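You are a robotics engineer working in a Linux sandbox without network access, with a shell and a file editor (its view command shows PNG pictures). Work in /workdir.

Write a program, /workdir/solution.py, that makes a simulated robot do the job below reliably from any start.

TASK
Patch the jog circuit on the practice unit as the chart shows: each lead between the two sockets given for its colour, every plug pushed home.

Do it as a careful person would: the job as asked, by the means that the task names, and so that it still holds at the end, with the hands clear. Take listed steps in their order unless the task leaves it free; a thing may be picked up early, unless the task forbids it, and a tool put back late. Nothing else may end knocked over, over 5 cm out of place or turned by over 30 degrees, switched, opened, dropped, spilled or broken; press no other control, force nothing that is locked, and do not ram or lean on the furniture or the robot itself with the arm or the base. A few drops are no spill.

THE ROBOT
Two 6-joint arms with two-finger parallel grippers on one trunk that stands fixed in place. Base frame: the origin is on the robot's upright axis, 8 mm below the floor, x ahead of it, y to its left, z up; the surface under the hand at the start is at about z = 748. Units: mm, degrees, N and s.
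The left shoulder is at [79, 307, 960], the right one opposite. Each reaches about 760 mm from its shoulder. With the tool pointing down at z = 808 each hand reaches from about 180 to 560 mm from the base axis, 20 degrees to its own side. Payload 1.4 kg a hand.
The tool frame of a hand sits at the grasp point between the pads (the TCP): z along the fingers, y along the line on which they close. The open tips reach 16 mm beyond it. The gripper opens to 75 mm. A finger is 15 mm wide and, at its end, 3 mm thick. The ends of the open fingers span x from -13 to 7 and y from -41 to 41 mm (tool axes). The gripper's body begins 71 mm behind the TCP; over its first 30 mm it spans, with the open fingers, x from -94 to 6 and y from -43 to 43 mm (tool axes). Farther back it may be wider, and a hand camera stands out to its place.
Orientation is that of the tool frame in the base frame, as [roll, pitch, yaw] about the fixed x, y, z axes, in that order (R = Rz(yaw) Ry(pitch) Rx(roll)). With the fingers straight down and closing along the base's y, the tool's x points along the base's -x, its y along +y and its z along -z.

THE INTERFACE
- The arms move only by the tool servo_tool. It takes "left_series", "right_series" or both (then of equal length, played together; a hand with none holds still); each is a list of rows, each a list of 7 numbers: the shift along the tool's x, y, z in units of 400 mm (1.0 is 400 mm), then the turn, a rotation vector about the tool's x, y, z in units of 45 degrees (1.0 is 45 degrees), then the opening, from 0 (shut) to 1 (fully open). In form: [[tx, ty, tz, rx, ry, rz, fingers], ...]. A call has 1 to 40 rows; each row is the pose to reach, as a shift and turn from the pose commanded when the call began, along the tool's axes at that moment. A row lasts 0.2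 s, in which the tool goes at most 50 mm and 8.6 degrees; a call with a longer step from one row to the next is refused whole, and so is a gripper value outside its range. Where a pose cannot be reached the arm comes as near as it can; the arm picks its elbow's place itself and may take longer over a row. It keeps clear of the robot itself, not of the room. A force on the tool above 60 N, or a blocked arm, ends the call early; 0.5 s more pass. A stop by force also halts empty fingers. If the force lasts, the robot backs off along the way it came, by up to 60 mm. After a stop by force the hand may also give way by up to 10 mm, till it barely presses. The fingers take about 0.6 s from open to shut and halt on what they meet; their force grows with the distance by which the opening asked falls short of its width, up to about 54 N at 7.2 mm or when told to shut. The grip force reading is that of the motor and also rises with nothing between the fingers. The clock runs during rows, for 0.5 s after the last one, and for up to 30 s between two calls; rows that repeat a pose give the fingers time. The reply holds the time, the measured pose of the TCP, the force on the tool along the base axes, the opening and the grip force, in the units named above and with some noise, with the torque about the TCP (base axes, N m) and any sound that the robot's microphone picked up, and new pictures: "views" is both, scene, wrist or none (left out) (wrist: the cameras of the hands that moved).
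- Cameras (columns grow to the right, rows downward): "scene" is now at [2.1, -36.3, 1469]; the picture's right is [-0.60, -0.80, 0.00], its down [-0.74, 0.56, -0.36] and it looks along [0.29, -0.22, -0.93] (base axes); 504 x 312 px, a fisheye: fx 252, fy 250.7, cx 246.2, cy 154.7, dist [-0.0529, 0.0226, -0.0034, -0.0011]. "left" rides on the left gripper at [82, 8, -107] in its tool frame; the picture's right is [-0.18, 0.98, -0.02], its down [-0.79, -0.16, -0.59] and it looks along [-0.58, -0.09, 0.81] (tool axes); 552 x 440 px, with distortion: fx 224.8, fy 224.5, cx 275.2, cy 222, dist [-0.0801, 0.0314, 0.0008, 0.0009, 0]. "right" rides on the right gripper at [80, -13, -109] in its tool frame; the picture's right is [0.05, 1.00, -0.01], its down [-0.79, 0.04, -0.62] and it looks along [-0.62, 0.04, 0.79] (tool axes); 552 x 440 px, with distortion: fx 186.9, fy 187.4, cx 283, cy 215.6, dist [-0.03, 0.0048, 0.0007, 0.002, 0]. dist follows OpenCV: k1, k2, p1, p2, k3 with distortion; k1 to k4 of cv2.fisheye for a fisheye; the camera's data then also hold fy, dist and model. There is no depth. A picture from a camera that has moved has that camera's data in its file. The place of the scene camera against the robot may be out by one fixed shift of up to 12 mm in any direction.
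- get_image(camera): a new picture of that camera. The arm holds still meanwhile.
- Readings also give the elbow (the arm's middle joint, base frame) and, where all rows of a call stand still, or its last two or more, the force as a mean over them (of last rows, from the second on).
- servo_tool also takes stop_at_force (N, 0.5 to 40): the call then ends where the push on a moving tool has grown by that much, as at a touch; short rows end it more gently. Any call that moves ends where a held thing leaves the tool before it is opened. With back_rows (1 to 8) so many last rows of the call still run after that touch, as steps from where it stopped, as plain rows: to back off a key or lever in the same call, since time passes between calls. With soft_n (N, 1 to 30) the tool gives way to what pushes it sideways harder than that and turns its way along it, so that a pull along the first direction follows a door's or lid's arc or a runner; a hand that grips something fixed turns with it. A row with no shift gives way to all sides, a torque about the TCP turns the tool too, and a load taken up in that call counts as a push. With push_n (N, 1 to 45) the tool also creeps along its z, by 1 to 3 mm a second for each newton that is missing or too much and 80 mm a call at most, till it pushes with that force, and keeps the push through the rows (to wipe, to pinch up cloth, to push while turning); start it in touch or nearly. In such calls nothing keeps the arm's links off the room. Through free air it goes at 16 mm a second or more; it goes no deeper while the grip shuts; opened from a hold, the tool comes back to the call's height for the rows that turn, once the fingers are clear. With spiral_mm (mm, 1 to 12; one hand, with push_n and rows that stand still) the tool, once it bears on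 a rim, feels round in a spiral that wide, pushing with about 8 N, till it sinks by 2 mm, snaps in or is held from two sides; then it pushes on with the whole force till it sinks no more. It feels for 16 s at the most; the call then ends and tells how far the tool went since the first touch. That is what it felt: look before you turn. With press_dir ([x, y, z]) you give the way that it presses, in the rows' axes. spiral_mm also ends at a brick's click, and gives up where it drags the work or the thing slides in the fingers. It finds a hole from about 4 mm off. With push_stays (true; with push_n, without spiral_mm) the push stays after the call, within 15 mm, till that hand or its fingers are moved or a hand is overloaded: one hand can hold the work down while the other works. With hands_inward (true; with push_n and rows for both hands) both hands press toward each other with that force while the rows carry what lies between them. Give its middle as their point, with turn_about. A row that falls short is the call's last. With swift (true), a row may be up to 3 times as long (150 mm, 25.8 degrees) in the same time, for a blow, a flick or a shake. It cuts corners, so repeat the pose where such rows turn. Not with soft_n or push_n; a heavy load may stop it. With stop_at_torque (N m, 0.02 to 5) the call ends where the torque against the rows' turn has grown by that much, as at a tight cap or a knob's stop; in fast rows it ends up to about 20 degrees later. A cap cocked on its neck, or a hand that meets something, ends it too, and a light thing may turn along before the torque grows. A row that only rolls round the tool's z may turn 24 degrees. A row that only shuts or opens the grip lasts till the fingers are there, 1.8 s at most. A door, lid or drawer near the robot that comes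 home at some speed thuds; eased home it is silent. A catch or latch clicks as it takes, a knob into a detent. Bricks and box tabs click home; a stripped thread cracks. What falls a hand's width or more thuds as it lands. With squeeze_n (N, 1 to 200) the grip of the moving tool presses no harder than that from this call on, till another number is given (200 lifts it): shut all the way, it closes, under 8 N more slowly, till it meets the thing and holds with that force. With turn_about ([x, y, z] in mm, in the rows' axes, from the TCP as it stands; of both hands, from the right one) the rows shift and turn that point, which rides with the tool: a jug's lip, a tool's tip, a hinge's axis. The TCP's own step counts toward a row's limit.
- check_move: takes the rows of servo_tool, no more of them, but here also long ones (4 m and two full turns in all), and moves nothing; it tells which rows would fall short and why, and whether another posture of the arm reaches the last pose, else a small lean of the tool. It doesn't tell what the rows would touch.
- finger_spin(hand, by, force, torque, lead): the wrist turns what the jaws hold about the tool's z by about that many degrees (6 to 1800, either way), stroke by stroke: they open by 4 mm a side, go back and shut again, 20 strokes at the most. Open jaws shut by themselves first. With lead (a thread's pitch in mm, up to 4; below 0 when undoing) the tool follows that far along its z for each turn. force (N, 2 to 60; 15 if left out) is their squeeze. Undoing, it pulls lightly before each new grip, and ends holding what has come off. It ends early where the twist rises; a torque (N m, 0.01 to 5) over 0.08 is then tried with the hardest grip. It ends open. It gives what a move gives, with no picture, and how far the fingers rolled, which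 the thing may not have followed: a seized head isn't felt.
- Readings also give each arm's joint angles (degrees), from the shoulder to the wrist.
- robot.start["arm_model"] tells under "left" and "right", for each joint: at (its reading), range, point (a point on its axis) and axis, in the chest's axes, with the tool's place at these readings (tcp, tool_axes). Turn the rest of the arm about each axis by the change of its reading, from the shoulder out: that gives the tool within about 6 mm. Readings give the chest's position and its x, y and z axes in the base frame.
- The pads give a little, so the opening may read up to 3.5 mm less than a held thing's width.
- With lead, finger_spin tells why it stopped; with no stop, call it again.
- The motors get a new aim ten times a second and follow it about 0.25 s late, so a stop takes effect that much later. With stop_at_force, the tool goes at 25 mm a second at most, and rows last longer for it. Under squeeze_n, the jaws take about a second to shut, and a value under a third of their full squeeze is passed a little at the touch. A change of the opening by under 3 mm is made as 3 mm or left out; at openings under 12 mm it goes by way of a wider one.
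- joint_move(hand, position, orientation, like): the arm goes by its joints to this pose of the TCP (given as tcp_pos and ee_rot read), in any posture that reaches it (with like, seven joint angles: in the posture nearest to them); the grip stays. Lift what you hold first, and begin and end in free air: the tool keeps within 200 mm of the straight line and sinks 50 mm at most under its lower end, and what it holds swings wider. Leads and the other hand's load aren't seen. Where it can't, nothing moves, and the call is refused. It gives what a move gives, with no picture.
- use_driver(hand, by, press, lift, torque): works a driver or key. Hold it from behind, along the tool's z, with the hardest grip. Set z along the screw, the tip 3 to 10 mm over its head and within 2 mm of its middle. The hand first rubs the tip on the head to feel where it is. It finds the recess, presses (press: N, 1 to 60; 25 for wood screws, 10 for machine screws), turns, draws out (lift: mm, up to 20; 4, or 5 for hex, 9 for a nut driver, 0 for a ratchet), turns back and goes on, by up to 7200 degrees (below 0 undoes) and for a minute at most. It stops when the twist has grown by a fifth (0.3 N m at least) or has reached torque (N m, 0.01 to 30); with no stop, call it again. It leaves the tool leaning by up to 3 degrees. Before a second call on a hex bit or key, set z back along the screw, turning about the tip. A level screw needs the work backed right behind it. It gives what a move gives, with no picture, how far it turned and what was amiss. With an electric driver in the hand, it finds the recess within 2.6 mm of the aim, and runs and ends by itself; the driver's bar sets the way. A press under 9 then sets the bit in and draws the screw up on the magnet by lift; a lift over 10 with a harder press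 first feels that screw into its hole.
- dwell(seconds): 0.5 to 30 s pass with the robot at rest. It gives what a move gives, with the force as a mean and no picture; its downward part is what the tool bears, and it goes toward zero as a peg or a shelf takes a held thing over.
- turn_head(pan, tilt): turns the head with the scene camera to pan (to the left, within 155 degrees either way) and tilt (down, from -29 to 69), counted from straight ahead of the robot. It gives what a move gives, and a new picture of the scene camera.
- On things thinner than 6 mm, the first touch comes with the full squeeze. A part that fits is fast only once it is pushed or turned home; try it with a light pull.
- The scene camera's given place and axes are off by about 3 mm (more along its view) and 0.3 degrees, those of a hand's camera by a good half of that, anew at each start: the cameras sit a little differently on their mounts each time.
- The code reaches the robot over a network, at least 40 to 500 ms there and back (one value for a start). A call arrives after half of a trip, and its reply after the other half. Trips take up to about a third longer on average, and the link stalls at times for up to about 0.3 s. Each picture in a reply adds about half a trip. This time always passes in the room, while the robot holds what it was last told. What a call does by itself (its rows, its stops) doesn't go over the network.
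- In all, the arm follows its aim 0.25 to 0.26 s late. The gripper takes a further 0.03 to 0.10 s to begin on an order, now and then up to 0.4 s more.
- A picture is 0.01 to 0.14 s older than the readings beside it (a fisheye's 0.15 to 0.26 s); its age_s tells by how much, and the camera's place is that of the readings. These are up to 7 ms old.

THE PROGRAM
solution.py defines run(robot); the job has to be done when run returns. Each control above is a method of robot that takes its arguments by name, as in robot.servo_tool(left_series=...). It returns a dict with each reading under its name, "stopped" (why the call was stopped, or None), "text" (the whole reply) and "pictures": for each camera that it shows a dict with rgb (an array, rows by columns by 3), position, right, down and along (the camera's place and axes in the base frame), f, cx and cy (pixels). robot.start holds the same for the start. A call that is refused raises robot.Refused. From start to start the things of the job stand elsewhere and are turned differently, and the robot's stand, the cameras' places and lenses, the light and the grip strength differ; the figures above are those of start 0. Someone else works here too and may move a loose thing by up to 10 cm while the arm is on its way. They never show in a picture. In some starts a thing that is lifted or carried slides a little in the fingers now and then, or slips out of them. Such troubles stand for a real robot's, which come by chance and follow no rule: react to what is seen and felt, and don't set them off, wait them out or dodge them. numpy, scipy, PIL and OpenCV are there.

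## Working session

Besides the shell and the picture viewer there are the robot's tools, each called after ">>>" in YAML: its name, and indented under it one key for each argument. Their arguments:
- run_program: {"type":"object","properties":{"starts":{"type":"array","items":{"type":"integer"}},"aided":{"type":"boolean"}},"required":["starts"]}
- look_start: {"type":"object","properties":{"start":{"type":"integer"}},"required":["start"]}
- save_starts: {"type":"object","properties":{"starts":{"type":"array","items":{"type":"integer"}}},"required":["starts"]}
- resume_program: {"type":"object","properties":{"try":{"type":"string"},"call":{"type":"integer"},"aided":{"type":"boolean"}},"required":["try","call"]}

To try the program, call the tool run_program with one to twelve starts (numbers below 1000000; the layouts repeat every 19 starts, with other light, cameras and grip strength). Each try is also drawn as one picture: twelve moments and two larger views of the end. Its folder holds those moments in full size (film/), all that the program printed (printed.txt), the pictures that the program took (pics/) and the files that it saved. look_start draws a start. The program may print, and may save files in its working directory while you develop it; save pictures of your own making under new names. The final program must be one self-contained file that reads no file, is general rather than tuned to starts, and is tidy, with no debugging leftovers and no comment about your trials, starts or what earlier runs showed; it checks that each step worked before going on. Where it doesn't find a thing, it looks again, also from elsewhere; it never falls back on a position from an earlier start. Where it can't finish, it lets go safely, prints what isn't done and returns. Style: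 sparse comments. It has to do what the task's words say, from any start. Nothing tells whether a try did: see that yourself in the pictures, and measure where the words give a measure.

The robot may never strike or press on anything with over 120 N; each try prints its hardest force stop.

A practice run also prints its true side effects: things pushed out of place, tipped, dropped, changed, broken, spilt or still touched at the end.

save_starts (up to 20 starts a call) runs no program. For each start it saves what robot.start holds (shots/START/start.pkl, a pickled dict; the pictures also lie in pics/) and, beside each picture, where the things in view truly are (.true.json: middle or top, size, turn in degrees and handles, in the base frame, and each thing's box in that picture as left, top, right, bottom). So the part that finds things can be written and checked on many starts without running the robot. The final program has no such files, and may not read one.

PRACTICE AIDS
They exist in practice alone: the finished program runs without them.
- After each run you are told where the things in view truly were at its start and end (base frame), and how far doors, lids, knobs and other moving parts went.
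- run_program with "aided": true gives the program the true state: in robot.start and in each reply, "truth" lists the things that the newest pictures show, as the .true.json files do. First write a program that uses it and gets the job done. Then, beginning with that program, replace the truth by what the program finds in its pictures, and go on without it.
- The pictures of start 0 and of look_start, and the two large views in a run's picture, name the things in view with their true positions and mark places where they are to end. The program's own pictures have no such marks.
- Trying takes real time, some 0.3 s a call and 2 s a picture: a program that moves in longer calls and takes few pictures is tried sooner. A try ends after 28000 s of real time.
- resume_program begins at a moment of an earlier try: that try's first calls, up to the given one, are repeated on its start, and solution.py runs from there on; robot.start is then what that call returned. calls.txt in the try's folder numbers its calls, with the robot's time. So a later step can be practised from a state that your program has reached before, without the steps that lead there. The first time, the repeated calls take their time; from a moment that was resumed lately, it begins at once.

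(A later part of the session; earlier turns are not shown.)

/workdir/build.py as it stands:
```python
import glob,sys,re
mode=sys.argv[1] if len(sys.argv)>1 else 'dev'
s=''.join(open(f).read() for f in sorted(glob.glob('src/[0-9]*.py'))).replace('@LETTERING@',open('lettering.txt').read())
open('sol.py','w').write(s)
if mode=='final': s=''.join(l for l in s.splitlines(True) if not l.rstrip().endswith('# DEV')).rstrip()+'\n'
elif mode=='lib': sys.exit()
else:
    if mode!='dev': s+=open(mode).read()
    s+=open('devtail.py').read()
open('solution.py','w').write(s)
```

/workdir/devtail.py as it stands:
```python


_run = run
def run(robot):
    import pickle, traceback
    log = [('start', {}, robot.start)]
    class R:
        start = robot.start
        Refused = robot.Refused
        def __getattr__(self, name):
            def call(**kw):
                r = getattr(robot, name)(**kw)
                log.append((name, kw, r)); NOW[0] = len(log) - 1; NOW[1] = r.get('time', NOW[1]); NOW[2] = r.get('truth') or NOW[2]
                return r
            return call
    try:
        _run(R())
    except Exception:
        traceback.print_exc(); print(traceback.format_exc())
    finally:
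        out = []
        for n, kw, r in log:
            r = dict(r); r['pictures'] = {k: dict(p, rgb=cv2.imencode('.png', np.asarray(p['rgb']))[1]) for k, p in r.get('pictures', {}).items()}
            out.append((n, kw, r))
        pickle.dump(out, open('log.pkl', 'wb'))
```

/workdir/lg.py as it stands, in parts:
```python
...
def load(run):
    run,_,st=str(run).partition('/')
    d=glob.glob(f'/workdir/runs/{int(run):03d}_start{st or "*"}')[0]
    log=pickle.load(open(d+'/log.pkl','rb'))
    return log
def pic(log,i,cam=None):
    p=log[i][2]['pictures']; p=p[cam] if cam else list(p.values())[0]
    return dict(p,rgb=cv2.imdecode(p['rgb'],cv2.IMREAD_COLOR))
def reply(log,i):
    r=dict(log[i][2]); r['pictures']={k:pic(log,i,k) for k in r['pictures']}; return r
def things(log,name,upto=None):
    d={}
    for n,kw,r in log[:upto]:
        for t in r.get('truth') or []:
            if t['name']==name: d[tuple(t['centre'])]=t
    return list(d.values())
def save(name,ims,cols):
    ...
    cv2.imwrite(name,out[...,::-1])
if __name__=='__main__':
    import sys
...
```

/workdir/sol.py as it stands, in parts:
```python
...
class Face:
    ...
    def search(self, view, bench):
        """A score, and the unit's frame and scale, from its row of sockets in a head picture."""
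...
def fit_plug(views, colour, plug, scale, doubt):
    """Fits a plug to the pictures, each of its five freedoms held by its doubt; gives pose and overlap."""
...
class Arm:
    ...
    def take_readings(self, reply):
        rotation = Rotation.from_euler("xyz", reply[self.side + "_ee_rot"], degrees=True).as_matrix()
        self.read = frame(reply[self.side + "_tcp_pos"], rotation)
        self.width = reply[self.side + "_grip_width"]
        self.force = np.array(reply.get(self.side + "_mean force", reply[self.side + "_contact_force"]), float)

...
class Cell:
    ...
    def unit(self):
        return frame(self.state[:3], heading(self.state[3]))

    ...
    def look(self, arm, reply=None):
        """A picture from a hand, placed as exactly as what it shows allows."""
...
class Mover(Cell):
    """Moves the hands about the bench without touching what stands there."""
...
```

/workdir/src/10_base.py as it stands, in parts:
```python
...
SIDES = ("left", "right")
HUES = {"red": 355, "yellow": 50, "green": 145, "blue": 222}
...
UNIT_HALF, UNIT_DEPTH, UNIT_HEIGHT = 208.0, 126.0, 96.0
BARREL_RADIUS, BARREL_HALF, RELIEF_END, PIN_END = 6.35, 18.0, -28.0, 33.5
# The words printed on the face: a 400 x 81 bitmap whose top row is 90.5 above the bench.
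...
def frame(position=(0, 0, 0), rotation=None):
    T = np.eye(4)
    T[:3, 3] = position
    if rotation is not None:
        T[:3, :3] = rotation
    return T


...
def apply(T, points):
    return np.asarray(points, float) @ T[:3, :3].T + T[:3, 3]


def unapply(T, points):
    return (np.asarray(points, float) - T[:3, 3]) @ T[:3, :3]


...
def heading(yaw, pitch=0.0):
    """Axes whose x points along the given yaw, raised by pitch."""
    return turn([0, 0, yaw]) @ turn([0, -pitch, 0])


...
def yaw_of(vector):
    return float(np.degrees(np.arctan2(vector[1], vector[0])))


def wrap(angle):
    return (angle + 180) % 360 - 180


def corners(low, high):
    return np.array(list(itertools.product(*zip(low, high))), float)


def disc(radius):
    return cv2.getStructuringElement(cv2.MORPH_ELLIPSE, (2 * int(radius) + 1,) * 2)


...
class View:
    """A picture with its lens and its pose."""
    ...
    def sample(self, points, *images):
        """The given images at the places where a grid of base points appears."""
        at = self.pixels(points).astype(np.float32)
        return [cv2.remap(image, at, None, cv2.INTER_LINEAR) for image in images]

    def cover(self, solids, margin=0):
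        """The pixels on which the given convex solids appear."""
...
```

View /workdir/v/m.png

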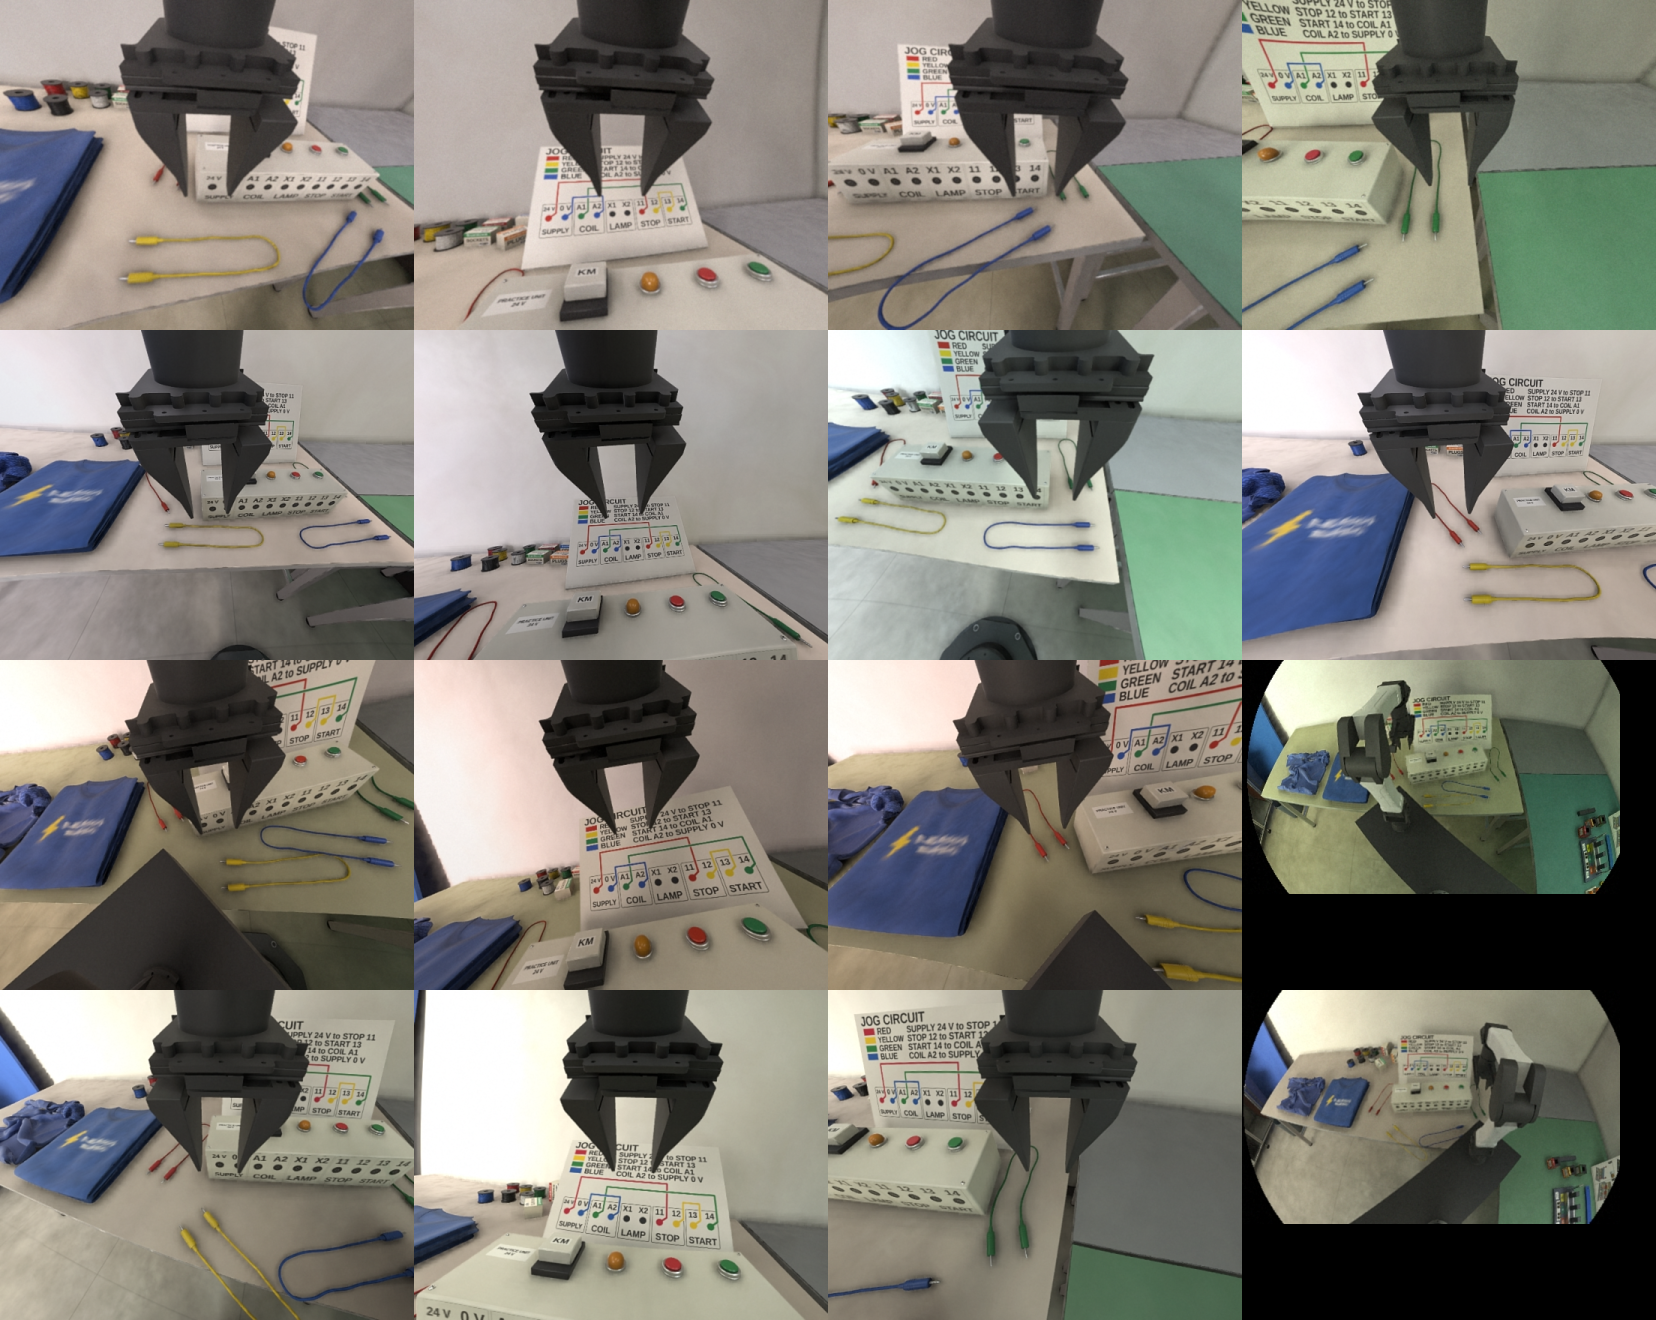

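```bash
cd /workdir; cat > src/27_chart.py <<'E'
def read_chart(view, unit):
    """The sockets for each colour, from the chart's row of ten dots, and that row's ends; or None."""
    y, z = np.meshgrid(np.arange(380.0, -380, -1.5), np.arange(190.0, -30, -1.5))
    grid = apply(unit, np.stack([190 + 0.45 * z, y, z], -1))
    rgb, clear = view.sample(grid, view.rgb, view.open)
    paper = cv2.blur(cv2.morphologyEx(cv2.blur(rgb, (3, 3)), cv2.MORPH_CLOSE, disc(11)), (5, 5))
    tinted = cv2.GaussianBlur((rgb + 4) / (paper + 4), (0, 0), 1)
    ink = cv2.GaussianBlur(cv2.morphologyEx((1 - tinted.min(-1)) * clear, cv2.MORPH_OPEN, disc(2)), (0, 0), 2.5)
    spots = np.nonzero((ink == ndimage.maximum_filter(ink, 9)) & (ink > 0.25))
    eye = view.pose[:3, 3]
    rays = grid[spots] - eye
    rays /= np.linalg.norm(rays, axis=1, keepdims=True)
    places = eye + rays * ((unit[2, 3] + DOT_HEIGHT - eye[2]) / np.minimum(rays[:, 2:], -0.02))
    hue, saturation, _ = cv2.cvtColor(cv2.blur(tinted, (3, 3)), cv2.COLOR_RGB2HSV)[spots].T
    names = [min(HUES, key=lambda name: abs(wrap(h - HUES[name]))) if s > 0.3 else None
             for h, s in zip(hue, saturation)]
    best = (0.009, None)
    for first, last in itertools.permutations(places, 2):
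        back, across, _ = (first - last) @ unit[:3, :3]
        if 260 < across < 430 and abs(back) < 0.6 * across:
            row = np.linspace(first, last, 10) - eye
            misses = np.linalg.norm(row[:, None] / np.linalg.norm(row, axis=1)[:, None, None] - rays, axis=-1)
            wiring = {name: [k for k, spot in enumerate(misses.argmin(1)) if names[spot] == name] for name in HUES}
            if misses.min(1).max() < best[0] and all(len(pair) == 2 for pair in wiring.values()):
                best = (misses.min(1).max(), (wiring, first, last))
                view.note = (1000 * best[0], 100 * ink[spots][misses.argmin(1)].min(), 100 * saturation[misses.argmin(1)], len(places))  # DEV
    return best[1]


E
cat >> src/25_plug.py <<'E'
def plug_kernel(yaw, scale):
    x, y = np.meshgrid(np.arange(-48.0, 49, 2), np.arange(-48.0, 49, 2), indexing="ij")
    along, across, _ = np.moveaxis(np.stack([x, y, 0 * x], -1) @ heading(yaw) / scale, -1, 0)
    zones = [(1.0, (abs(along) < 16) & (abs(across) < 5.5)),
             (-0.9, (abs(along) < 26) & (abs(abs(across) - 17) < 4)),
             (-0.4, (abs(along - 36) < 6) & (abs(across) < 7)),
             (-0.3, (abs(along + 38) < 8) & (abs(abs(across) - 9) < 3)),
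             (0.3, (abs(along + 33) < 9) & (abs(across) < 2.5))]
    return sum(weight * zone / zone.sum() for weight, zone in zones).astype(np.float32)


def find_plugs(view, colour, centre, reach, scale):
    """The plugs of one colour that lie at the height of a point and near it, with how well each fits."""
    x, y = np.meshgrid(np.arange(-reach, reach, 2.0), np.arange(-reach, reach, 2.0), indexing="ij")
    grid = centre + np.stack([x, y, 0 * x], -1)
    amount, = view.sample(grid, np.clip(view.colours[colour] * view.open / 0.25 - 0.4, 0, 1).astype(np.float32))
    yaws = np.arange(0, 360, 15)
    scores = np.array([cv2.filter2D(amount, -1, plug_kernel(yaw, scale)) for yaw in yaws])
    rays = view.pose[:3, 3] - grid
    best = scores.max(0) * (rays[..., 2] > 0.4 * np.linalg.norm(rays, axis=-1))
    peaks = np.argwhere((best == ndimage.maximum_filter(best, 13)) & (best > 0.5))
    found = []
    for i, j in sorted(peaks, key=lambda peak: -best[tuple(peak)])[:5]:
        fits = [fit_plug([view], colour, frame(grid[i, j], heading(yaws[scores[:, i, j].argmax()] + flip)), scale,
                         [10, 10, 0.1, 20, 0.3]) for flip in (0, 180)]
        plug, overlap = max(fits, key=lambda fit: fit[1])
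        view.note = getattr(view, 'note', []) + [(plug, best[i, j], fits[0][1], fits[1][1])]  # DEV
        if overlap > 0.55 and all(np.linalg.norm((plug - other)[:3, 3]) > 11 for other, _ in found):
            found.append((plug, overlap))
    return sorted(found, key=lambda fit: -fit[1])


E
sed -i 's/^BARREL_RADIUS, BARREL_HALF/DOT_HEIGHT = 85.0\nBARREL_RADIUS, BARREL_HALF/' src/10_base.py
python3 build.py lib
cat > t9.py <<'E'
from lg import *
import sol,time
from sol import *
sol.dbg=lambda *a:None
class Rob: pass
def cell(st):
    log=load(f'8/{st}'); rob=Rob(); rob.start=reply(log,0); c=Mover(rob)
    s,(unit,scale)=c.face.search(View(pic(log,4)),742); c.state[:5]=[*unit[:3,3],yaw_of(unit[:3,0]),scale]
    views={}
    for i in range(5,len(log)):
        r=reply(log,i)
        for side in SIDES:
            if side in r['pictures']:
                c.arms[side].take_readings(r); c.arms[side].opening=34; views[i]=c.look(c.arms[side],r)
    return log,c,views
if __name__=='__main__':
  for st in (0,1,2,4,5,6,7,8,9,10,16,18):
    log,c,views=cell(st)
    t=time.time(); f=read_chart(views[6],c.unit)
    print(st,f and (list(f[0].values()),unapply(c.unit,f[1])[:2],unapply(c.unit,f[2])[:2],np.round(views[6].note[0]),np.round(views[6].note[1]),views[6].note[2].round(),views[6].note[3]),round(time.time()-t,1))
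    for t in things(log,'wiring chart'): print('   chart',unapply(c.unit,t['centre']),t['size'],round(t['yaw']+90-c.yaw), f and np.round([yaw_of(f[1]-f[2])-90-c.yaw,np.linalg.norm(f[1]-f[2])]), f and unapply(frame((f[1]+f[2])/2,heading(yaw_of(f[1]-f[2])-90)),t['centre']))
E
python3 t9.py | sed 's/array//g; s/np.float[0-9]*//g'
```

```text
0 None 0.0
   chart [315.7 -17.3 129.7] [412.0, 189.0, 260.0] -7 None None
1 None 0.0
   chart [368.8  63.1 148.8] [448.0, 206.0, 283.0] 6 None None
2 None 0.0
   chart [344.8 -43.9 142.6] [450.0, 207.0, 285.0] -1 None None
4 ([[0, 6], [7, 8], [2, 9], [1, 3]], ([380.9, 164.8]), ([ 374.7, -233.5]), (3.0), (39.0), ([63., 63., 50., 62.,  5.,  6., 63., 68., 69., 50.], dtype=float32), 34) 0.0
   chart [353.9 -29.  132.6] [446.0, 204.0, 282.0] -1 [ -1. 398.] [-24.    5.   47.6]
5 None 0.0
   chart [312.2 -65.3 131.6] [397.0, 182.0, 251.0] 3 None None
6 ([[0, 6], [7, 8], [2, 9], [1, 3]], ([285.4, 109.4]), ([ 266. , -202.5]), (6.0), (38.0), ([62., 61., 50., 62.,  7.,  7., 63., 73., 73., 51.], dtype=float32), 41) 0.0
   chart [317.2 -50.9 124.8] [390.0, 179.0, 247.0] -4 [ -4. 313.] [41.7 -1.7 39.8]
7 ([[0, 6], [7, 8], [2, 9], [1, 3]], ([286.3, 147.7]), ([ 369.3, -218.1]), (7.0), (43.0), ([73., 72., 60., 72.,  8.,  8., 73., 80., 79., 56.], dtype=float32), 37) 0.0
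8 ([[0, 6], [7, 8], [2, 9], [1, 3]], ([276.5, 178.7]), ([ 309.5, -177.1]), (4.0), (45.0), ([66., 65., 50., 65.,  6.,  7., 65., 70., 70., 51.], dtype=float32), 33) 0.0
   chart [307.5   2.9 133. ] [423.0, 194.0, 267.0] 4 [  5. 357.] [14.7  0.8 48. ]
9 None 0.0
   chart [261.9  13.9 136.6] [407.0, 187.0, 257.0] -2 None None
10 None 0.0
   chart [373.1  -4.2 127.5] [409.0, 188.0, 259.0] 5 None None
16 None 0.0
   chart [257.8 -93.7 142.6] [428.0, 196.0, 270.0] -6 None None
18 ([[0, 6], [7, 8], [2, 9], [1, 3]], ([248. , 140.9]), ([ 200.1, -191. ]), (7.0), (51.0), ([65., 64., 51., 65.,  6.,  6., 67., 72., 72., 53.], dtype=float32), 38) 0.0
   chart [251.1 -33.3 127. ] [412.0, 189.0, 260.0] -5 [ -8. 335.] [27.9 -4.2 42. ]
```

```bash
cd /workdir; cat > t10.py <<'E'
from t9 import *
ims=[]
for st in (0,1,2,5,9,10,16):
    log,c,views=cell(st); view=views[6]; unit=c.unit
    y, z = np.meshgrid(np.arange(380.0, -380, -1.5), np.arange(190.0, -30, -1.5))
    grid = apply(unit, np.stack([260 + 0.6 * z, y, z], -1))
    rgb, clear = view.sample(grid, view.rgb, view.open)
    paper = cv2.blur(cv2.morphologyEx(cv2.blur(rgb, (3, 3)), cv2.MORPH_CLOSE, disc(11)), (5, 5))
    tinted = cv2.GaussianBlur((rgb + 4) / (paper + 4), (0, 0), 1)
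    ink = cv2.GaussianBlur(cv2.morphologyEx((1 - tinted.min(-1)) * clear, cv2.MORPH_OPEN, disc(2)), (0, 0), 2.5)
    spots = np.nonzero((ink == ndimage.maximum_filter(ink, 9)) & (ink > 0.25))
    o=np.dstack([ink*400]*3); o[spots]=(255,0,0)
    ims+=[rgb,tinted*250,o]
save('v/m.png',ims,3)
E
python3 t10.py
```

```text
(no output)
```

View /workdir/v/m.png

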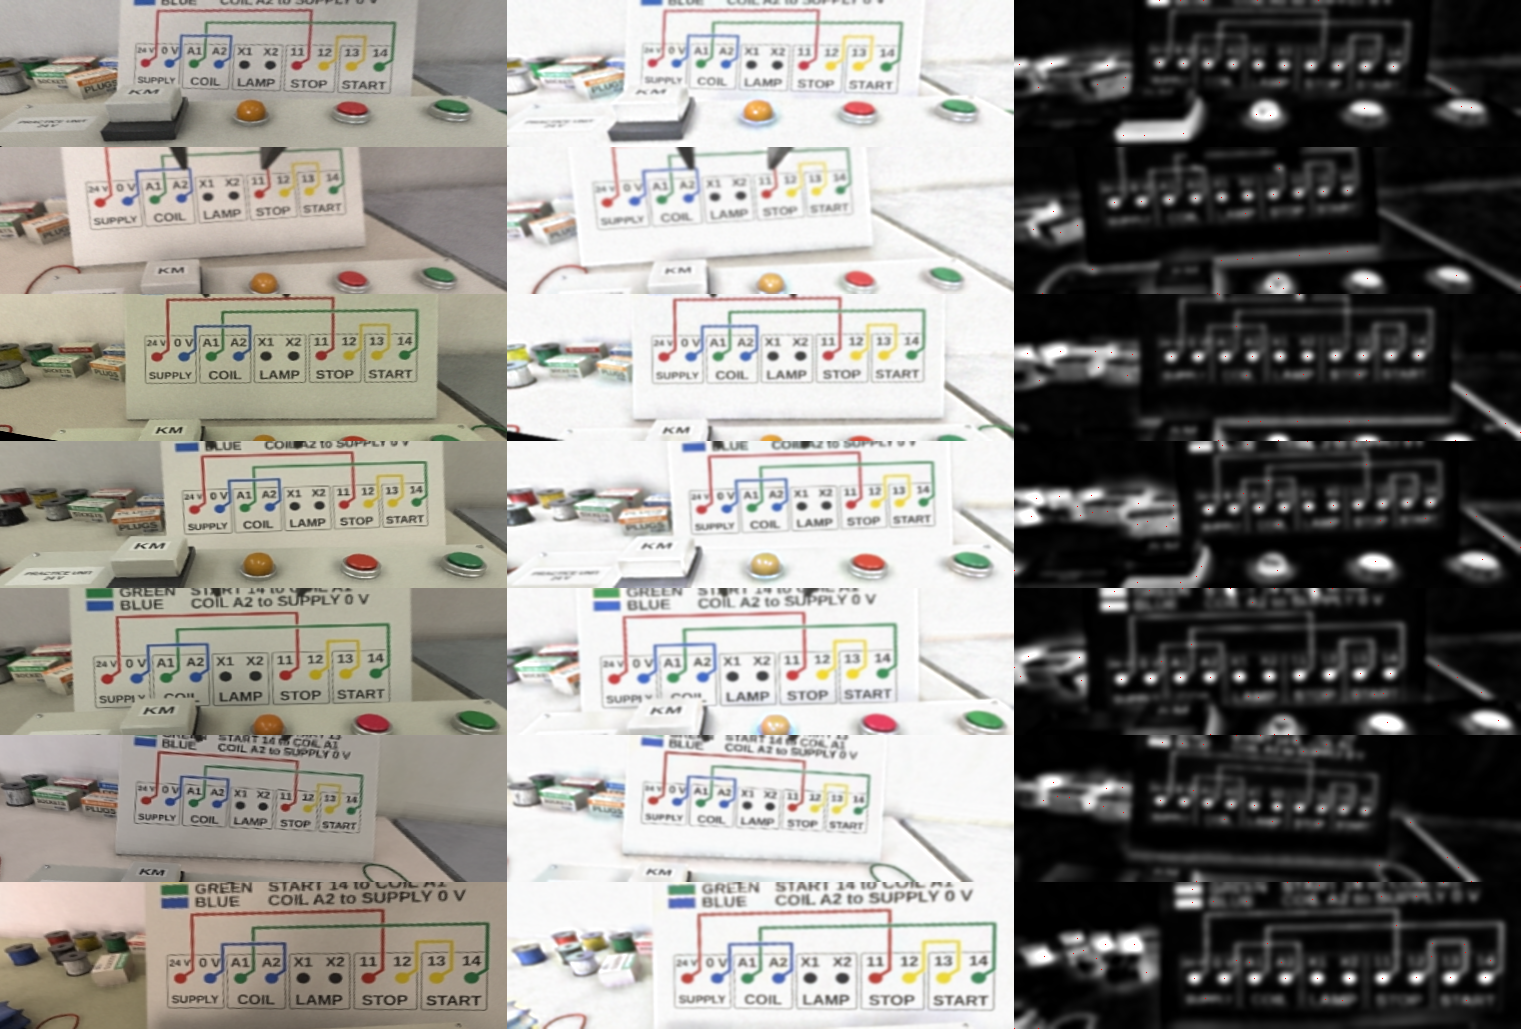

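```bash
cd /workdir; cat > src/27_chart.py <<'E'
def read_chart(view, unit):
    """The sockets for each colour, from the chart's row of ten dots, and that row's frame; or None."""
    y, z = np.meshgrid(np.arange(400.0, -400, -1.5), np.arange(190.0, -30, -1.5))
    grid = apply(unit, np.stack([240 + 0.6 * z, y, z], -1))
    rgb, clear = view.sample(grid, view.rgb, view.open)
    paper = cv2.blur(cv2.morphologyEx(cv2.blur(rgb, (3, 3)), cv2.MORPH_CLOSE, disc(11)), (5, 5))
    tinted = cv2.GaussianBlur((rgb + 4) / (paper + 4), (0, 0), 1)
    ink = cv2.GaussianBlur(cv2.morphologyEx((1 - tinted.min(-1)) * clear, cv2.MORPH_OPEN, disc(2)), (0, 0), 2.5)
    spots = np.nonzero((ink == ndimage.maximum_filter(ink, 9)) & (ink > 0.22))
    eye = view.pose[:3, 3]
    rays = grid[spots] - eye
    rays /= np.linalg.norm(rays, axis=1, keepdims=True)
    hue, saturation, _ = cv2.cvtColor(cv2.blur(tinted, (3, 3)), cv2.COLOR_RGB2HSV)[spots].T
    names = [min(HUES, key=lambda name: abs(wrap(h - HUES[name]))) if s > 0.27 else None
             for h, s in zip(hue, saturation)]
    best = (0.008, None)
    for first, last in itertools.permutations(grid[spots] - eye, 2):
        _, across, rise = (first - last) @ unit[:3, :3]
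        if not 230 < across < 500 or abs(rise) > 0.25 * across:
            continue
        for skew in np.linspace(-0.12, 0.12, 13):
            row = np.linspace(first * (1 + skew), last * (1 - skew), 10)
            misses = np.linalg.norm(row[:, None] / np.linalg.norm(row, axis=1)[:, None, None] - rays, axis=-1)
            wiring = {name: [k for k, spot in enumerate(misses.argmin(1)) if names[spot] == name] for name in HUES}
            if misses.min(1).max() < best[0] and all(len(pair) == 2 for pair in wiring.values()):
                row *= DOT_ROW / np.linalg.norm(row[0] - row[-1])
                best = (misses.min(1).max(), (wiring, frame(eye + row.mean(0), heading(yaw_of(row[0] - row[-1]) - 90))))
                view.note = (1000 * best[0], 100 * ink[spots][misses.argmin(1)].min(), 100 * saturation[misses.argmin(1)], len(rays))  # DEV
    return best[1]


E
sed -i 's/^DOT_HEIGHT = 85.0/DOT_ROW = 345.0/' src/10_base.py; python3 build.py lib
cat > t10.py <<'E'
from t9 import *
for st in (0,1,2,4,5,6,7,8,9,10,16,18):
    log,c,views=cell(st)
    t=time.time(); f=read_chart(views[6],c.unit)
    print(st,f and (list(f[0].values()),round(views[6].note[0]),round(views[6].note[1]),views[6].note[2].round().astype(int).tolist(),views[6].note[3]),round(time.time()-t,1),end=' ')
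    for t in things(log,'wiring chart'): print('chart',t['size'][0],round(t['yaw']+90-yaw_of(f[1][:3,0])),unapply(f[1],t['centre']),end='')
    print()
    good=[];bad=[]; t0=time.time(); seen={}
    for i,v in views.items():
        if i==6: continue
        v.open=v.open*~v.cover([apply(c.unit,corners([0,-UNIT_HALF,0],[UNIT_DEPTH,UNIT_HALF,UNIT_HEIGHT])*c.scale)])
        for col in HUES:
            v.note=[]
            find_plugs(v,col,apply(c.unit,[0,0,6.3]),400,c.scale)
            T=things(log,col+' practice plug'); lead=things(log,col+' practice lead')[0]['centre']
            for p,s,a,b in v.note:
                d=[np.linalg.norm(apply(p,[6.5,0,0])-t['centre']) for t in T]
                if d and min(d)<30: good.append((s,max(a,b),abs(a-b),(p[:3,3]-lead)@p[:3,0]>0)); seen[col,np.argmin(d)]=max(seen.get((col,np.argmin(d)),0),a,b)
                else: bad.append((col[0],i,unapply(c.unit,p[:3,3])[:2].round().tolist(),round(float(s),2),round(max(a,b),2)))
    g=np.array(good); print('   n',len(g),len(seen),'min',(100*g.min(0)).round(),'med',(100*np.median(g,0)).round(),'minbest',round(min(seen.values()),2),'bad',bad,round(time.time()-t0,1))
E
python3 t10.py | sed 's/array//g; s/np.float[0-9]*//g'
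```

```text
0 ([[0, 6], [7, 8], [2, 9], [1, 3]], 4, 46, [64, 65, 51, 64, 8, 7, 67, 72, 73, 52], 37) 0.1 chart 412.0 -1 [  6.5 -10.3  34.2]
   n 22 8 min [ 58.  61.   2. 100.] med [109.  90.  13. 100.] minbest 0.76 bad [('y', 5, [-75.0, 55.0], 0.75, (0.47)), ('y', 5, [-57.0, 172.0], 0.73, (0.5)), ('y', 5, [-55.0, 199.0], 0.71, (0.49)), ('b', 5, [206.0, 411.0], 0.97, (0.5)), ('b', 5, [101.0, 408.0], 0.73, (0.52)), ('b', 5, [57.0, 409.0], 0.68, (0.54)), ('y', 8, [-122.0, 51.0], 0.72, (0.49)), ('y', 8, [-110.0, 209.0], 0.67, (0.62)), ('y', 8, [-78.0, 52.0], 0.66, (0.48)), ('b', 8, [-120.0, -22.0], 0.54, (0.46)), ('b', 8, [-109.0, -84.0], 0.53, (0.48)), ('b', 9, [-59.0, -66.0], 0.58, (0.48)), ('b', 9, [-66.0, -44.0], 0.56, (0.56)), ('y', 11, [-71.0, 82.0], 0.75, (0.43)), ('y', 11, [-61.0, 158.0], 0.67, (0.44)), ('y', 11, [-58.0, 188.0], 0.66, (0.44)), ('b', 11, [234.0, 411.0], 0.94, (0.48)), ('b', 11, [-73.0, 405.0], 0.91, (0.65)), ('b', 11, [-39.0, 405.0], 0.82, (0.58))] 9.3
1 ([[0, 6], [7, 8], [2, 9], [1, 3]], 5, 41, [65, 61, 47, 61, 2, 4, 62, 67, 65, 42], 39) 0.1 chart 448.0 -2 [49.5  8.7 28.1]
   n 14 6 min [ 60.  59.   3. 100.] med [125.  90.  13. 100.] minbest 0.84 bad [('r', 5, [242.0, -189.0], 0.94, (0.65)), ('y', 5, [242.0, -84.0], 0.97, (0.71)), ('y', 5, [-65.0, 91.0], 0.72, (0.51)), ('y', 5, [-109.0, 89.0], 0.68, (0.51)), ('b', 5, [-109.0, 6.0], 0.67, (0.48)), ('b', 5, [-103.0, -89.0], 0.6, (0.49)), ('y', 7, [-66.0, 99.0], 0.76, (0.49)), ('y', 7, [-67.0, 181.0], 0.69, (0.61)), ('y', 7, [-105.0, 84.0], 0.61, (0.46)), ('y', 7, [-118.0, 138.0], 0.55, (0.76)), ('b', 7, [-113.0, 15.0], 0.75, (0.49)), ('b', 7, [-108.0, -80.0], 0.71, (0.52)), ('b', 9, [-71.0, -61.0], 0.67, (0.52)), ('b', 9, [-57.0, -85.0], 0.57, (0.57)), ('r', 11, [69.0, 265.0], 1.19, (0.9)), ('r', 11, [55.0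, 217.0], 1.11, (0.87)), ('y', 11, [-76.0, 88.0], 0.66, (0.47)), ('y', 11, [-76.0, 87.0], 0.62, (0.46)), ('y', 11, [-72.0, 155.0], 0.56, (0.46)), ('y', 11, [-72.0, 207.0], 0.56, (0.46))] 8.3
2 ([[0, 6], [7, 8], [2, 9], [1, 3]], 3, 54, [65, 63, 51, 64, 3, 3, 66, 73, 73, 51], 55) 0.2 chart 450.0 -1 [56.3 -7.9 33.8]
   n 22 8 min [ 74.  51.   2. 100.] med [107.  88.  13. 100.] minbest 0.83 bad [('y', 5, [-48.0, 98.0], 0.77, (0.5)), ('b', 5, [-66.0, -17.0], 0.6, (0.49)), ('b', 5, [-72.0, -82.0], 0.6, (0.52)), ('b', 5, [-74.0, -93.0], 0.54, (0.53)), ('r', 8, [102.0, 353.0], 0.65, (0.69)), ('y', 8, [-49.0, 92.0], 0.73, (0.5)), ('y', 8, [-44.0, 80.0], 0.72, (0.49)), ('y', 8, [-4.0, 149.0], 0.7, (0.81)), ('y', 8, [-51.0, 158.0], 0.67, (0.51)), ('y', 8, [-49.0, 173.0], 0.66, (0.51)), ('b', 8, [-16.0, -61.0], 0.6, (0.48)), ('b', 8, [-66.0, -28.0], 0.59, (0.48)), ('b', 8, [-72.0, -94.0], 0.59, (0.49)), ('b', 9, [-68.0, -52.0], 0.56, (0.42)), ('b', 9, [-64.0, -28.0], 0.56, (0.41)), ('b', 9, [-31.0, -181.0], 0.55, (0.52)), ('r', 11, [153.0, 369.0], 0.51, (0.64)), ('y', 11, [-49.0, 230.0], 0.74, (0.46)), ('y', 11, [-52.0, 135.0], 0.7, (0.46)), ('b', 11, [167.0, 410.0], 0.58, (0.51))] 9.2
4 ([[0, 6], [7, 8], [2, 9], [1, 3]], 4, 46, [65, 64, 52, 65, 6, 7, 64, 70, 71, 53], 50) 0.2 chart 446.0 -1 [41.2  4.2 22.7]
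   n 18 8 min [60. 66.  0.  0.] med [117.  88.  13. 100.] minbest 0.77 bad [('y', 5, [-72.0, 1.0], 0.73, (0.55)), ('y', 5, [-117.0, -34.0], 0.72, (0.5)), ('y', 5, [-82.0, 119.0], 0.65, (0.59)), ('b', 5, [-66.0, -218.0], 0.73, (0.57)), ('b', 5, [-131.0, 378.0], 0.7, (0.62)), ('b', 5, [195.0, 422.0], 0.69, (0.44)), ('b', 5, [-69.0, -113.0], 0.69, (0.54)), ('y', 8, [-71.0, -37.0], 0.86, (0.5)), ('y', 8, [-121.0, -22.0], 0.8, (0.5)), ('y', 8, [-110.0, -53.0], 0.74, (0.48)), ('g', 8, [-141.0, -419.0], 1.09, (0.52)), ('g', 8, [80.0, -398.0], 1.04, (0.48)), ('g', 8, [-105.0, -414.0], 0.8, (0.54)), ('g', 8, [-54.0, -409.0], 0.78, (0.52)), ('b', 8, [-8.0, -136.0], 0.85, (0.67)), ('b', 8, [-65.0, -112.0], 0.77, (0.53)), ('b', 8, [-9.0, -175.0], 0.71, (0.63)), ('y', 9, [-73.0, 22.0], 0.7, (0.67)), ('y', 9, [-67.0, -37.0], 0.7, (0.44)), ('y', 9, [-97.0, -61.0], 0.57, (0.41)), ('g', 9, [-78.0, -412.0], 0.87, (0.55)), ('g', 9, [86.0, -390.0], 0.73, (0.48)), ('g', 9, [-33.0, -405.0], 0.6, (0.54)), ('b', 9, [-2.0, -148.0], 0.73, (0.68)), ('b', 9, [-60.0, -115.0], 0.67, (0.46)), ('b', 9, [-5.0, -175.0], 0.62, (0.58)), ('y', 11, [-73.0, 38.0], 0.65, (0.62)), ('b', 11, [-93.0, 375.0], 0.78, (0.63)), ('b', 11, [194.0, 418.0], 0.69, (0.45)), ('b', 11, [148.0, 379.0], 0.58, (0.45))] 10.0
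5 ([[0, 6], [7, 8], [2, 9], [1, 3]], 3, 48, [66, 65, 53, 65, 4, 4, 65, 73, 72, 51], 53) 0.2 chart 397.0 -1 [-14.   18.9  42.2]
   n 13 6 min [ 64.  63.  12. 100.] med [118.  94.  16. 100.] minbest 0.88 bad [('r', 5, [47.0, 331.0], 1.08, (0.88)), ('r', 5, [58.0, 280.0], 1.01, (0.85)), ('y', 5, [-76.0, 78.0], 0.74, (0.47)), ('y', 5, [-28.0, 141.0], 0.73, (0.5)), ('y', 5, [299.0, -116.0], 0.72, (0.8)), ('g', 5, [-3.0, -277.0], 0.9, (0.82)), ('g', 5, [-12.0, -329.0], 0.66, (0.85)), ('b', 5, [-156.0, 88.0], 0.69, (0.42)), ('b', 5, [-132.0, 53.0], 0.66, (0.44)), ('b', 5, [-195.0, 65.0], 0.64, (0.41)), ('y', 7, [-75.0, 80.0], 0.77, (0.44)), ('y', 7, [-34.0, 88.0], 0.67, (0.46)), ('y', 7, [-27.0, 130.0], 0.67, (0.45)), ('g', 7, [-12.0, -313.0], 0.91, (0.81)), ('g', 7, [-7.0, -262.0], 0.84, (0.79)), ('b', 7, [-157.0, 95.0], 0.77, (0.45)), ('b', 7, [-130.0, 56.0], 0.72, (0.47)), ('b', 7, [-169.0, 9.0], 0.69, (0.47)), ('g', 8, [-14.0, -314.0], 0.93, (0.8)), ('g', 8, [-7.0, -262.0], 0.84, (0.79)), ('y', 9, [-29.0, 151.0], 0.65, (0.42)), ('y', 9, [-37.0, 88.0], 0.62, (0.42)), ('y', 9, [-77.0, 86.0], 0.62, (0.39))] 8.6
6 ([[0, 6], [7, 8], [2, 9], [1, 3]], 4, 44, [63, 63, 51, 63, 7, 7, 65, 75, 75, 53], 56) 0.2 chart 390.0 2 [-1.9 -2.1 62.4]
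   n 19 8 min [62. 69.  2.  0.] med [124.  89.  12. 100.] minbest 0.75 bad [('y', 5, [-148.0, -39.0], 0.71, (0.47)), ('y', 5, [-90.0, -16.0], 0.67, (0.48)), ('y', 5, [-53.0, 80.0], 0.62, (0.53)), ('b', 5, [179.0, 396.0], 1.16, (0.52)), ('b', 5, [-60.0, 413.0], 1.14, (0.59)), ('b', 5, [42.0, 405.0], 0.9, (0.57)), ('b', 5, [63.0, 403.0], 0.89, (0.57)), ('b', 5, [118.0, 400.0], 0.89, (0.54)), ('y', 7, [-149.0, -49.0], 0.66, (0.42)), ('y', 7, [-87.0, -21.0], 0.66, (0.46)), ('b', 7, [-64.0, -236.0], 0.67, (0.6)), ('b', 7, [-92.0, -75.0], 0.64, (0.45)), ('b', 7, [-57.0, -173.0], 0.64, (0.49)), ('b', 8, [-45.0, -83.0], 0.65, (0.38)), ('b', 8, [-60.0, -211.0], 0.63, (0.41)), ('b', 8, [-53.0, -160.0], 0.62, (0.39)), ('b', 8, [-49.0, -135.0], 0.61, (0.39)), ('r', 9, [30.0, 275.0], 0.6, (0.45)), ('r', 9, [47.0, 278.0], 0.53, (0.44)), ('y', 9, [-49.0, 85.0], 0.72, (0.51)), ('b', 9, [-58.0, 412.0], 1.22, (0.62)), ('b', 9, [177.0, 394.0], 1.08, (0.52)), ('b', 9, [-29.0, 407.0], 1.0, (0.58)), ('b', 9, [76.0, 400.0], 0.94, (0.57)), ('b', 9, [26.0, 403.0], 0.94, (0.61))] 10.9
7 ([[0, 6], [7, 8], [2, 9], [1, 3]], 2, 51, [73, 73, 61, 73, 9, 8, 73, 81, 81, 58], 51) 0.2 
   n 19 8 min [ 58.  60.   3. 100.] med [123.  91.  13. 100.] minbest 0.75 bad [('r', 5, [38.0, 292.0], 0.6, (0.5)), ('r', 5, [10.0, 332.0], 0.55, (0.5)), ('r', 5, [48.0, 350.0], 0.5, (0.48)), ('y', 5, [-27.0, -59.0], 0.84, (0.49)), ('y', 5, [-67.0, -70.0], 0.75, (0.47)), ('y', 5, [-36.0, 5.0], 0.73, (0.51)), ('b', 5, [-158.0, -34.0], 0.78, (0.46)), ('b', 5, [-171.0, -28.0], 0.78, (0.45)), ('b', 5, [154.0, 430.0], 0.7, (0.5)), ('b', 5, [-154.0, 393.0], 0.68, (0.58)), ('y', 7, [-30.0, -69.0], 0.91, (0.49)), ('y', 7, [-68.0, -82.0], 0.85, (0.48)), ('y', 7, [-54.0, 66.0], 0.79, (0.48)), ('g', 7, [-134.0, -399.0], 0.84, (0.62)),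 ('g', 7, [88.0, -388.0], 0.74, (0.56)), ('b', 7, [-142.0, -58.0], 0.84, (0.47)), ('b', 7, [-145.0, -138.0], 0.81, (0.48)), ('b', 7, [-62.0, -159.0], 0.66, (0.57)), ('y', 9, [-32.0, -14.0], 0.72, (0.51)), ('y', 9, [-63.0, -81.0], 0.72, (0.49)), ('y', 9, [-25.0, -63.0], 0.69, (0.49)), ('y', 9, [-70.0, -67.0], 0.65, (0.5)), ('y', 9, [-24.0, -53.0], 0.6, (0.52)), ('g', 9, [97.0, -393.0], 0.64, (0.48)), ('b', 9, [-98.0, -186.0], 0.68, (0.52)), ('b', 9, [-139.0, -63.0], 0.65, (0.57)), ('r', 11, [145.0, 339.0], 0.7, (0.5)), ('r', 11, [81.0, 313.0], 0.64, (0.47)), ('r', 11, [128.0, 327.0], 0.64, (0.49)), ('y', 11, [-49.0, 41.0], 0.67, (0.58)), ('b', 11, [159.0, 428.0], 0.77, (0.57)), ('b', 11, [-47.0, 386.0], 0.72, (0.61))] 11.9
8 ([[0, 6], [7, 8], [2, 9], [1, 3]], 3, 51, [67, 65, 51, 66, 6, 8, 66, 71, 71, 52], 44) 0.1 chart 423.0 0 [28.4 -1.9 40.7]
   n 18 8 min [ 58.  54.   3. 100.] med [104.  86.  11. 100.] minbest 0.78 bad [('y', 5, [-97.0, 75.0], 0.67, (0.45)), ('y', 5, [-142.0, 80.0], 0.65, (0.41)), ('b', 5, [178.0, 413.0], 0.87, (0.49)), ('b', 5, [154.0, 413.0], 0.71, (0.51)), ('b', 5, [-78.0, -180.0], 0.68, (0.68)), ('b', 5, [-58.0, -106.0], 0.66, (0.5)), ('b', 5, [-32.0, -209.0], 0.55, (0.55)), ('y', 7, [-101.0, 71.0], 0.65, (0.42)), ('y', 7, [-143.0, 72.0], 0.63, (0.42)), ('y', 7, [-142.0, 67.0], 0.63, (0.41)), ('y', 7, [-136.0, 139.0], 0.59, (0.71)), ('g', 7, [-180.0, -355.0], 0.75, (0.68)), ('g', 7, [43.0, -358.0], 0.64, (0.59)), ('b', 7, [-74.0, -171.0], 0.71, (0.47)), ('b', 7, [-52.0, -85.0], 0.6, (0.49)), ('b', 7, [-19.0, -169.0], 0.55, (0.46)), ('g', 9, [-91.0, -363.0], 0.66, (0.57)), ('g', 9, [58.0, -382.0], 0.64, (0.54)), ('b', 9, [-58.0, -96.0], 0.56, (0.4)), ('y', 11, [-106.0, 63.0], 0.64, (0.56)), ('y', 11, [-69.0, 158.0], 0.58, (0.43)), ('y', 11, [-59.0, 197.0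], 0.57, (0.43)), ('b', 11, [41.0, 403.0], 0.89, (0.56)), ('b', 11, [-25.0, 406.0], 0.84, (0.61)), ('b', 11, [226.0, 414.0], 0.65, (0.46))] 10.1
9 ([[0, 6], [7, 8], [2, 9], [1, 3]], 5, 60, [68, 68, 57, 68, 8, 8, 69, 81, 80, 57], 56) 0.2 chart 407.0 0 [24.4 -6.6 49. ]
   n 17 8 min [ 79.  53.   3. 100.] med [117.  93.  14. 100.] minbest 0.81 bad [('r', 5, [-14.0, 270.0], 0.57, (0.49)), ('r', 5, [11.0, 334.0], 0.54, (0.5)), ('y', 5, [-134.0, -43.0], 0.84, (0.48)), ('y', 5, [-169.0, 9.0], 0.81, (0.5)), ('y', 5, [-177.0, -32.0], 0.74, (0.46)), ('b', 5, [158.0, 425.0], 1.06, (0.49)), ('b', 5, [92.0, 418.0], 0.88, (0.51)), ('b', 5, [54.0, 417.0], 0.85, (0.53)), ('b', 5, [-56.0, -63.0], 0.66, (0.5)), ('r', 7, [-37.0, 267.0], 0.54, (0.71)), ('y', 7, [-137.0, -38.0], 0.73, (0.41)), ('y', 7, [-184.0, -26.0], 0.67, (0.39)), ('y', 7, [-179.0, -33.0], 0.65, (0.4)), ('b', 7, [-71.0, -178.0], 0.77, (0.54)), ('b', 7, [-120.0, -178.0], 0.72, (0.53)), ('b', 7, [-61.0, -58.0], 0.71, (0.46)), ('r', 9, [367.0, 98.0], 0.99, (0.6)), ('r', 9, [186.0, 65.0], 0.74, (0.56)), ('y', 9, [361.0, -10.0], 1.07, (0.62)), ('y', 9, [368.0, 41.0], 1.07, (0.64)), ('b', 9, [-56.0, -32.0], 0.56, (0.53)), ('r', 11, [33.0, 280.0], 0.63, (0.46)), ('r', 11, [90.0, 296.0], 0.62, (0.49)), ('r', 11, [88.0, 295.0], 0.61, (0.5)), ('b', 11, [28.0, 409.0], 0.9, (0.59)), ('b', 11, [-8.0, 407.0], 0.82, (0.62)), ('b', 11, [193.0, 431.0], 0.8, (0.5))] 10.1
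10 ([[0, 6], [7, 8], [2, 9], [1, 3]], 3, 43, [65, 61, 48, 60, 3, 4, 64, 66, 66, 46], 49) 0.2 chart 409.0 0 [16.3 -4.  61.1]
   n 16 8 min [ 55.  64.   3. 100.] med [109.  84.  10. 100.] minbest 0.69 bad [('b', 5, [-119.0, -206.0], 1.03, (0.73)), ('b', 5, [-74.0, -204.0], 1.0, (0.75)), ('b', 5, [207.0, 400.0], 0.84, (0.4)), ('y', 9, [-57.0, 46.0], 0.52, (0.42)), ('y', 9, [-41.0, 65.0], 0.51, (0.41)), ('b', 9, [-98.0, -115.0], 0.54, (0.42)), ('b', 9, [-100.0, -90.0], 0.54, (0.42)), ('y', 11, [-31.0, 74.0], 0.66, (0.49)), ('y', 11, [-35.0, 64.0], 0.66, (0.47)), ('y', 11, [-27.0, 93.0], 0.62, (0.49)), ('b', 11, [155.0, 403.0], 0.88, (0.47)), ('b', 11, [-50.0, -68.0], 0.56, (0.43))] 6.2
16 ([[0, 6], [7, 8], [2, 9], [1, 3]], 4, 60, [68, 64, 53, 64, 6, 7, 70, 76, 77, 53], 61) 0.3 chart 428.0 -2 [46.4 -5.8 49.1]
   n 20 8 min [ 84.  79.   4. 100.] med [124.  91.  13. 100.] minbest 0.85 bad [('y', 5, [-94.0, 66.0], 0.76, (0.53)), ('y', 5, [-145.0, -10.0], 0.72, (0.51)), ('y', 5, [-99.0, -22.0], 0.69, (0.5)), ('b', 5, [-74.0, -115.0], 0.71, (0.54)), ('b', 5, [-84.0, -16.0], 0.7, (0.55)), ('b', 5, [-74.0, 10.0], 0.69, (0.56)), ('y', 7, [-107.0, 2.0], 0.78, (0.51)), ('y', 7, [-109.0, -12.0], 0.74, (0.5)), ('y', 7, [-160.0, -62.0], 0.73, (0.44)), ('b', 7, [-205.0, -356.0], 0.86, (0.75)), ('b', 7, [-110.0, -478.0], 0.84, (0.66)), ('b', 7, [-79.0, -384.0], 0.75, (0.58)), ('b', 8, [-172.0, -360.0], 0.77, (0.71)), ('b', 8, [-83.0, -384.0], 0.76, (0.64)), ('b', 8, [-121.0, -528.0], 0.6, (0.58)), ('r', 9, [180.0, 262.0], 0.71, (0.61)), ('y', 9, [-103.0, 11.0], 0.74, (0.76)), ('g', 9, [370.0, -110.0], 1.15, (0.6)), ('b', 9, [373.0, -54.0], 1.1, (0.72)), ('b', 9, [401.0, -85.0], 1.03, (0.56)), ('b', 9, [363.0, -167.0], 0.98, (0.59)), ('b', 9, [-24.0, 11.0], 0.81, (0.53)), ('b', 9, [117.0, 528.0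], 0.8, (0.64))] 9.5
18 ([[0, 6], [7, 8], [2, 9], [1, 3]], 2, 57, [67, 64, 51, 65, 6, 6, 67, 73, 72, 53], 64) 0.3 chart 412.0 2 [15.3 -3.4 47.7]
   n 23 8 min [ 63.  53.   4. 100.] med [109.  89.  13. 100.] minbest 0.87 bad [('r', 5, [380.0, -192.0], 0.98, (0.61)), ('y', 5, [-184.0, 87.0], 0.78, (0.51)), ('y', 5, [-148.0, 122.0], 0.74, (0.5)), ('y', 5, [-235.0, 102.0], 0.67, (0.67)), ('b', 5, [-141.0, 21.0], 0.66, (0.45)), ('b', 5, [-198.0, 40.0], 0.62, (0.42)), ('b', 5, [-67.0, 459.0], 0.62, (0.53)), ('y', 7, [-138.0, 132.0], 0.69, (0.49)), ('b', 7, [-134.0, 9.0], 0.62, (0.49)), ('b', 7, [28.0, 440.0], 0.6, (0.61)), ('b', 7, [-192.0, 31.0], 0.53, (0.45)), ('r', 8, [356.0, 29.0], 1.02, (0.54)), ('r', 8, [357.0, 29.0], 0.98, (0.54)), ('y', 8, [356.0, -22.0], 1.1, (0.72)), ('y', 8, [356.0, -22.0], 1.1, (0.72)), ('b', 8, [-130.0, -20.0], 0.57, (0.49)), ('b', 9, [-75.0, 460.0], 0.64, (0.58))] 9.3
```

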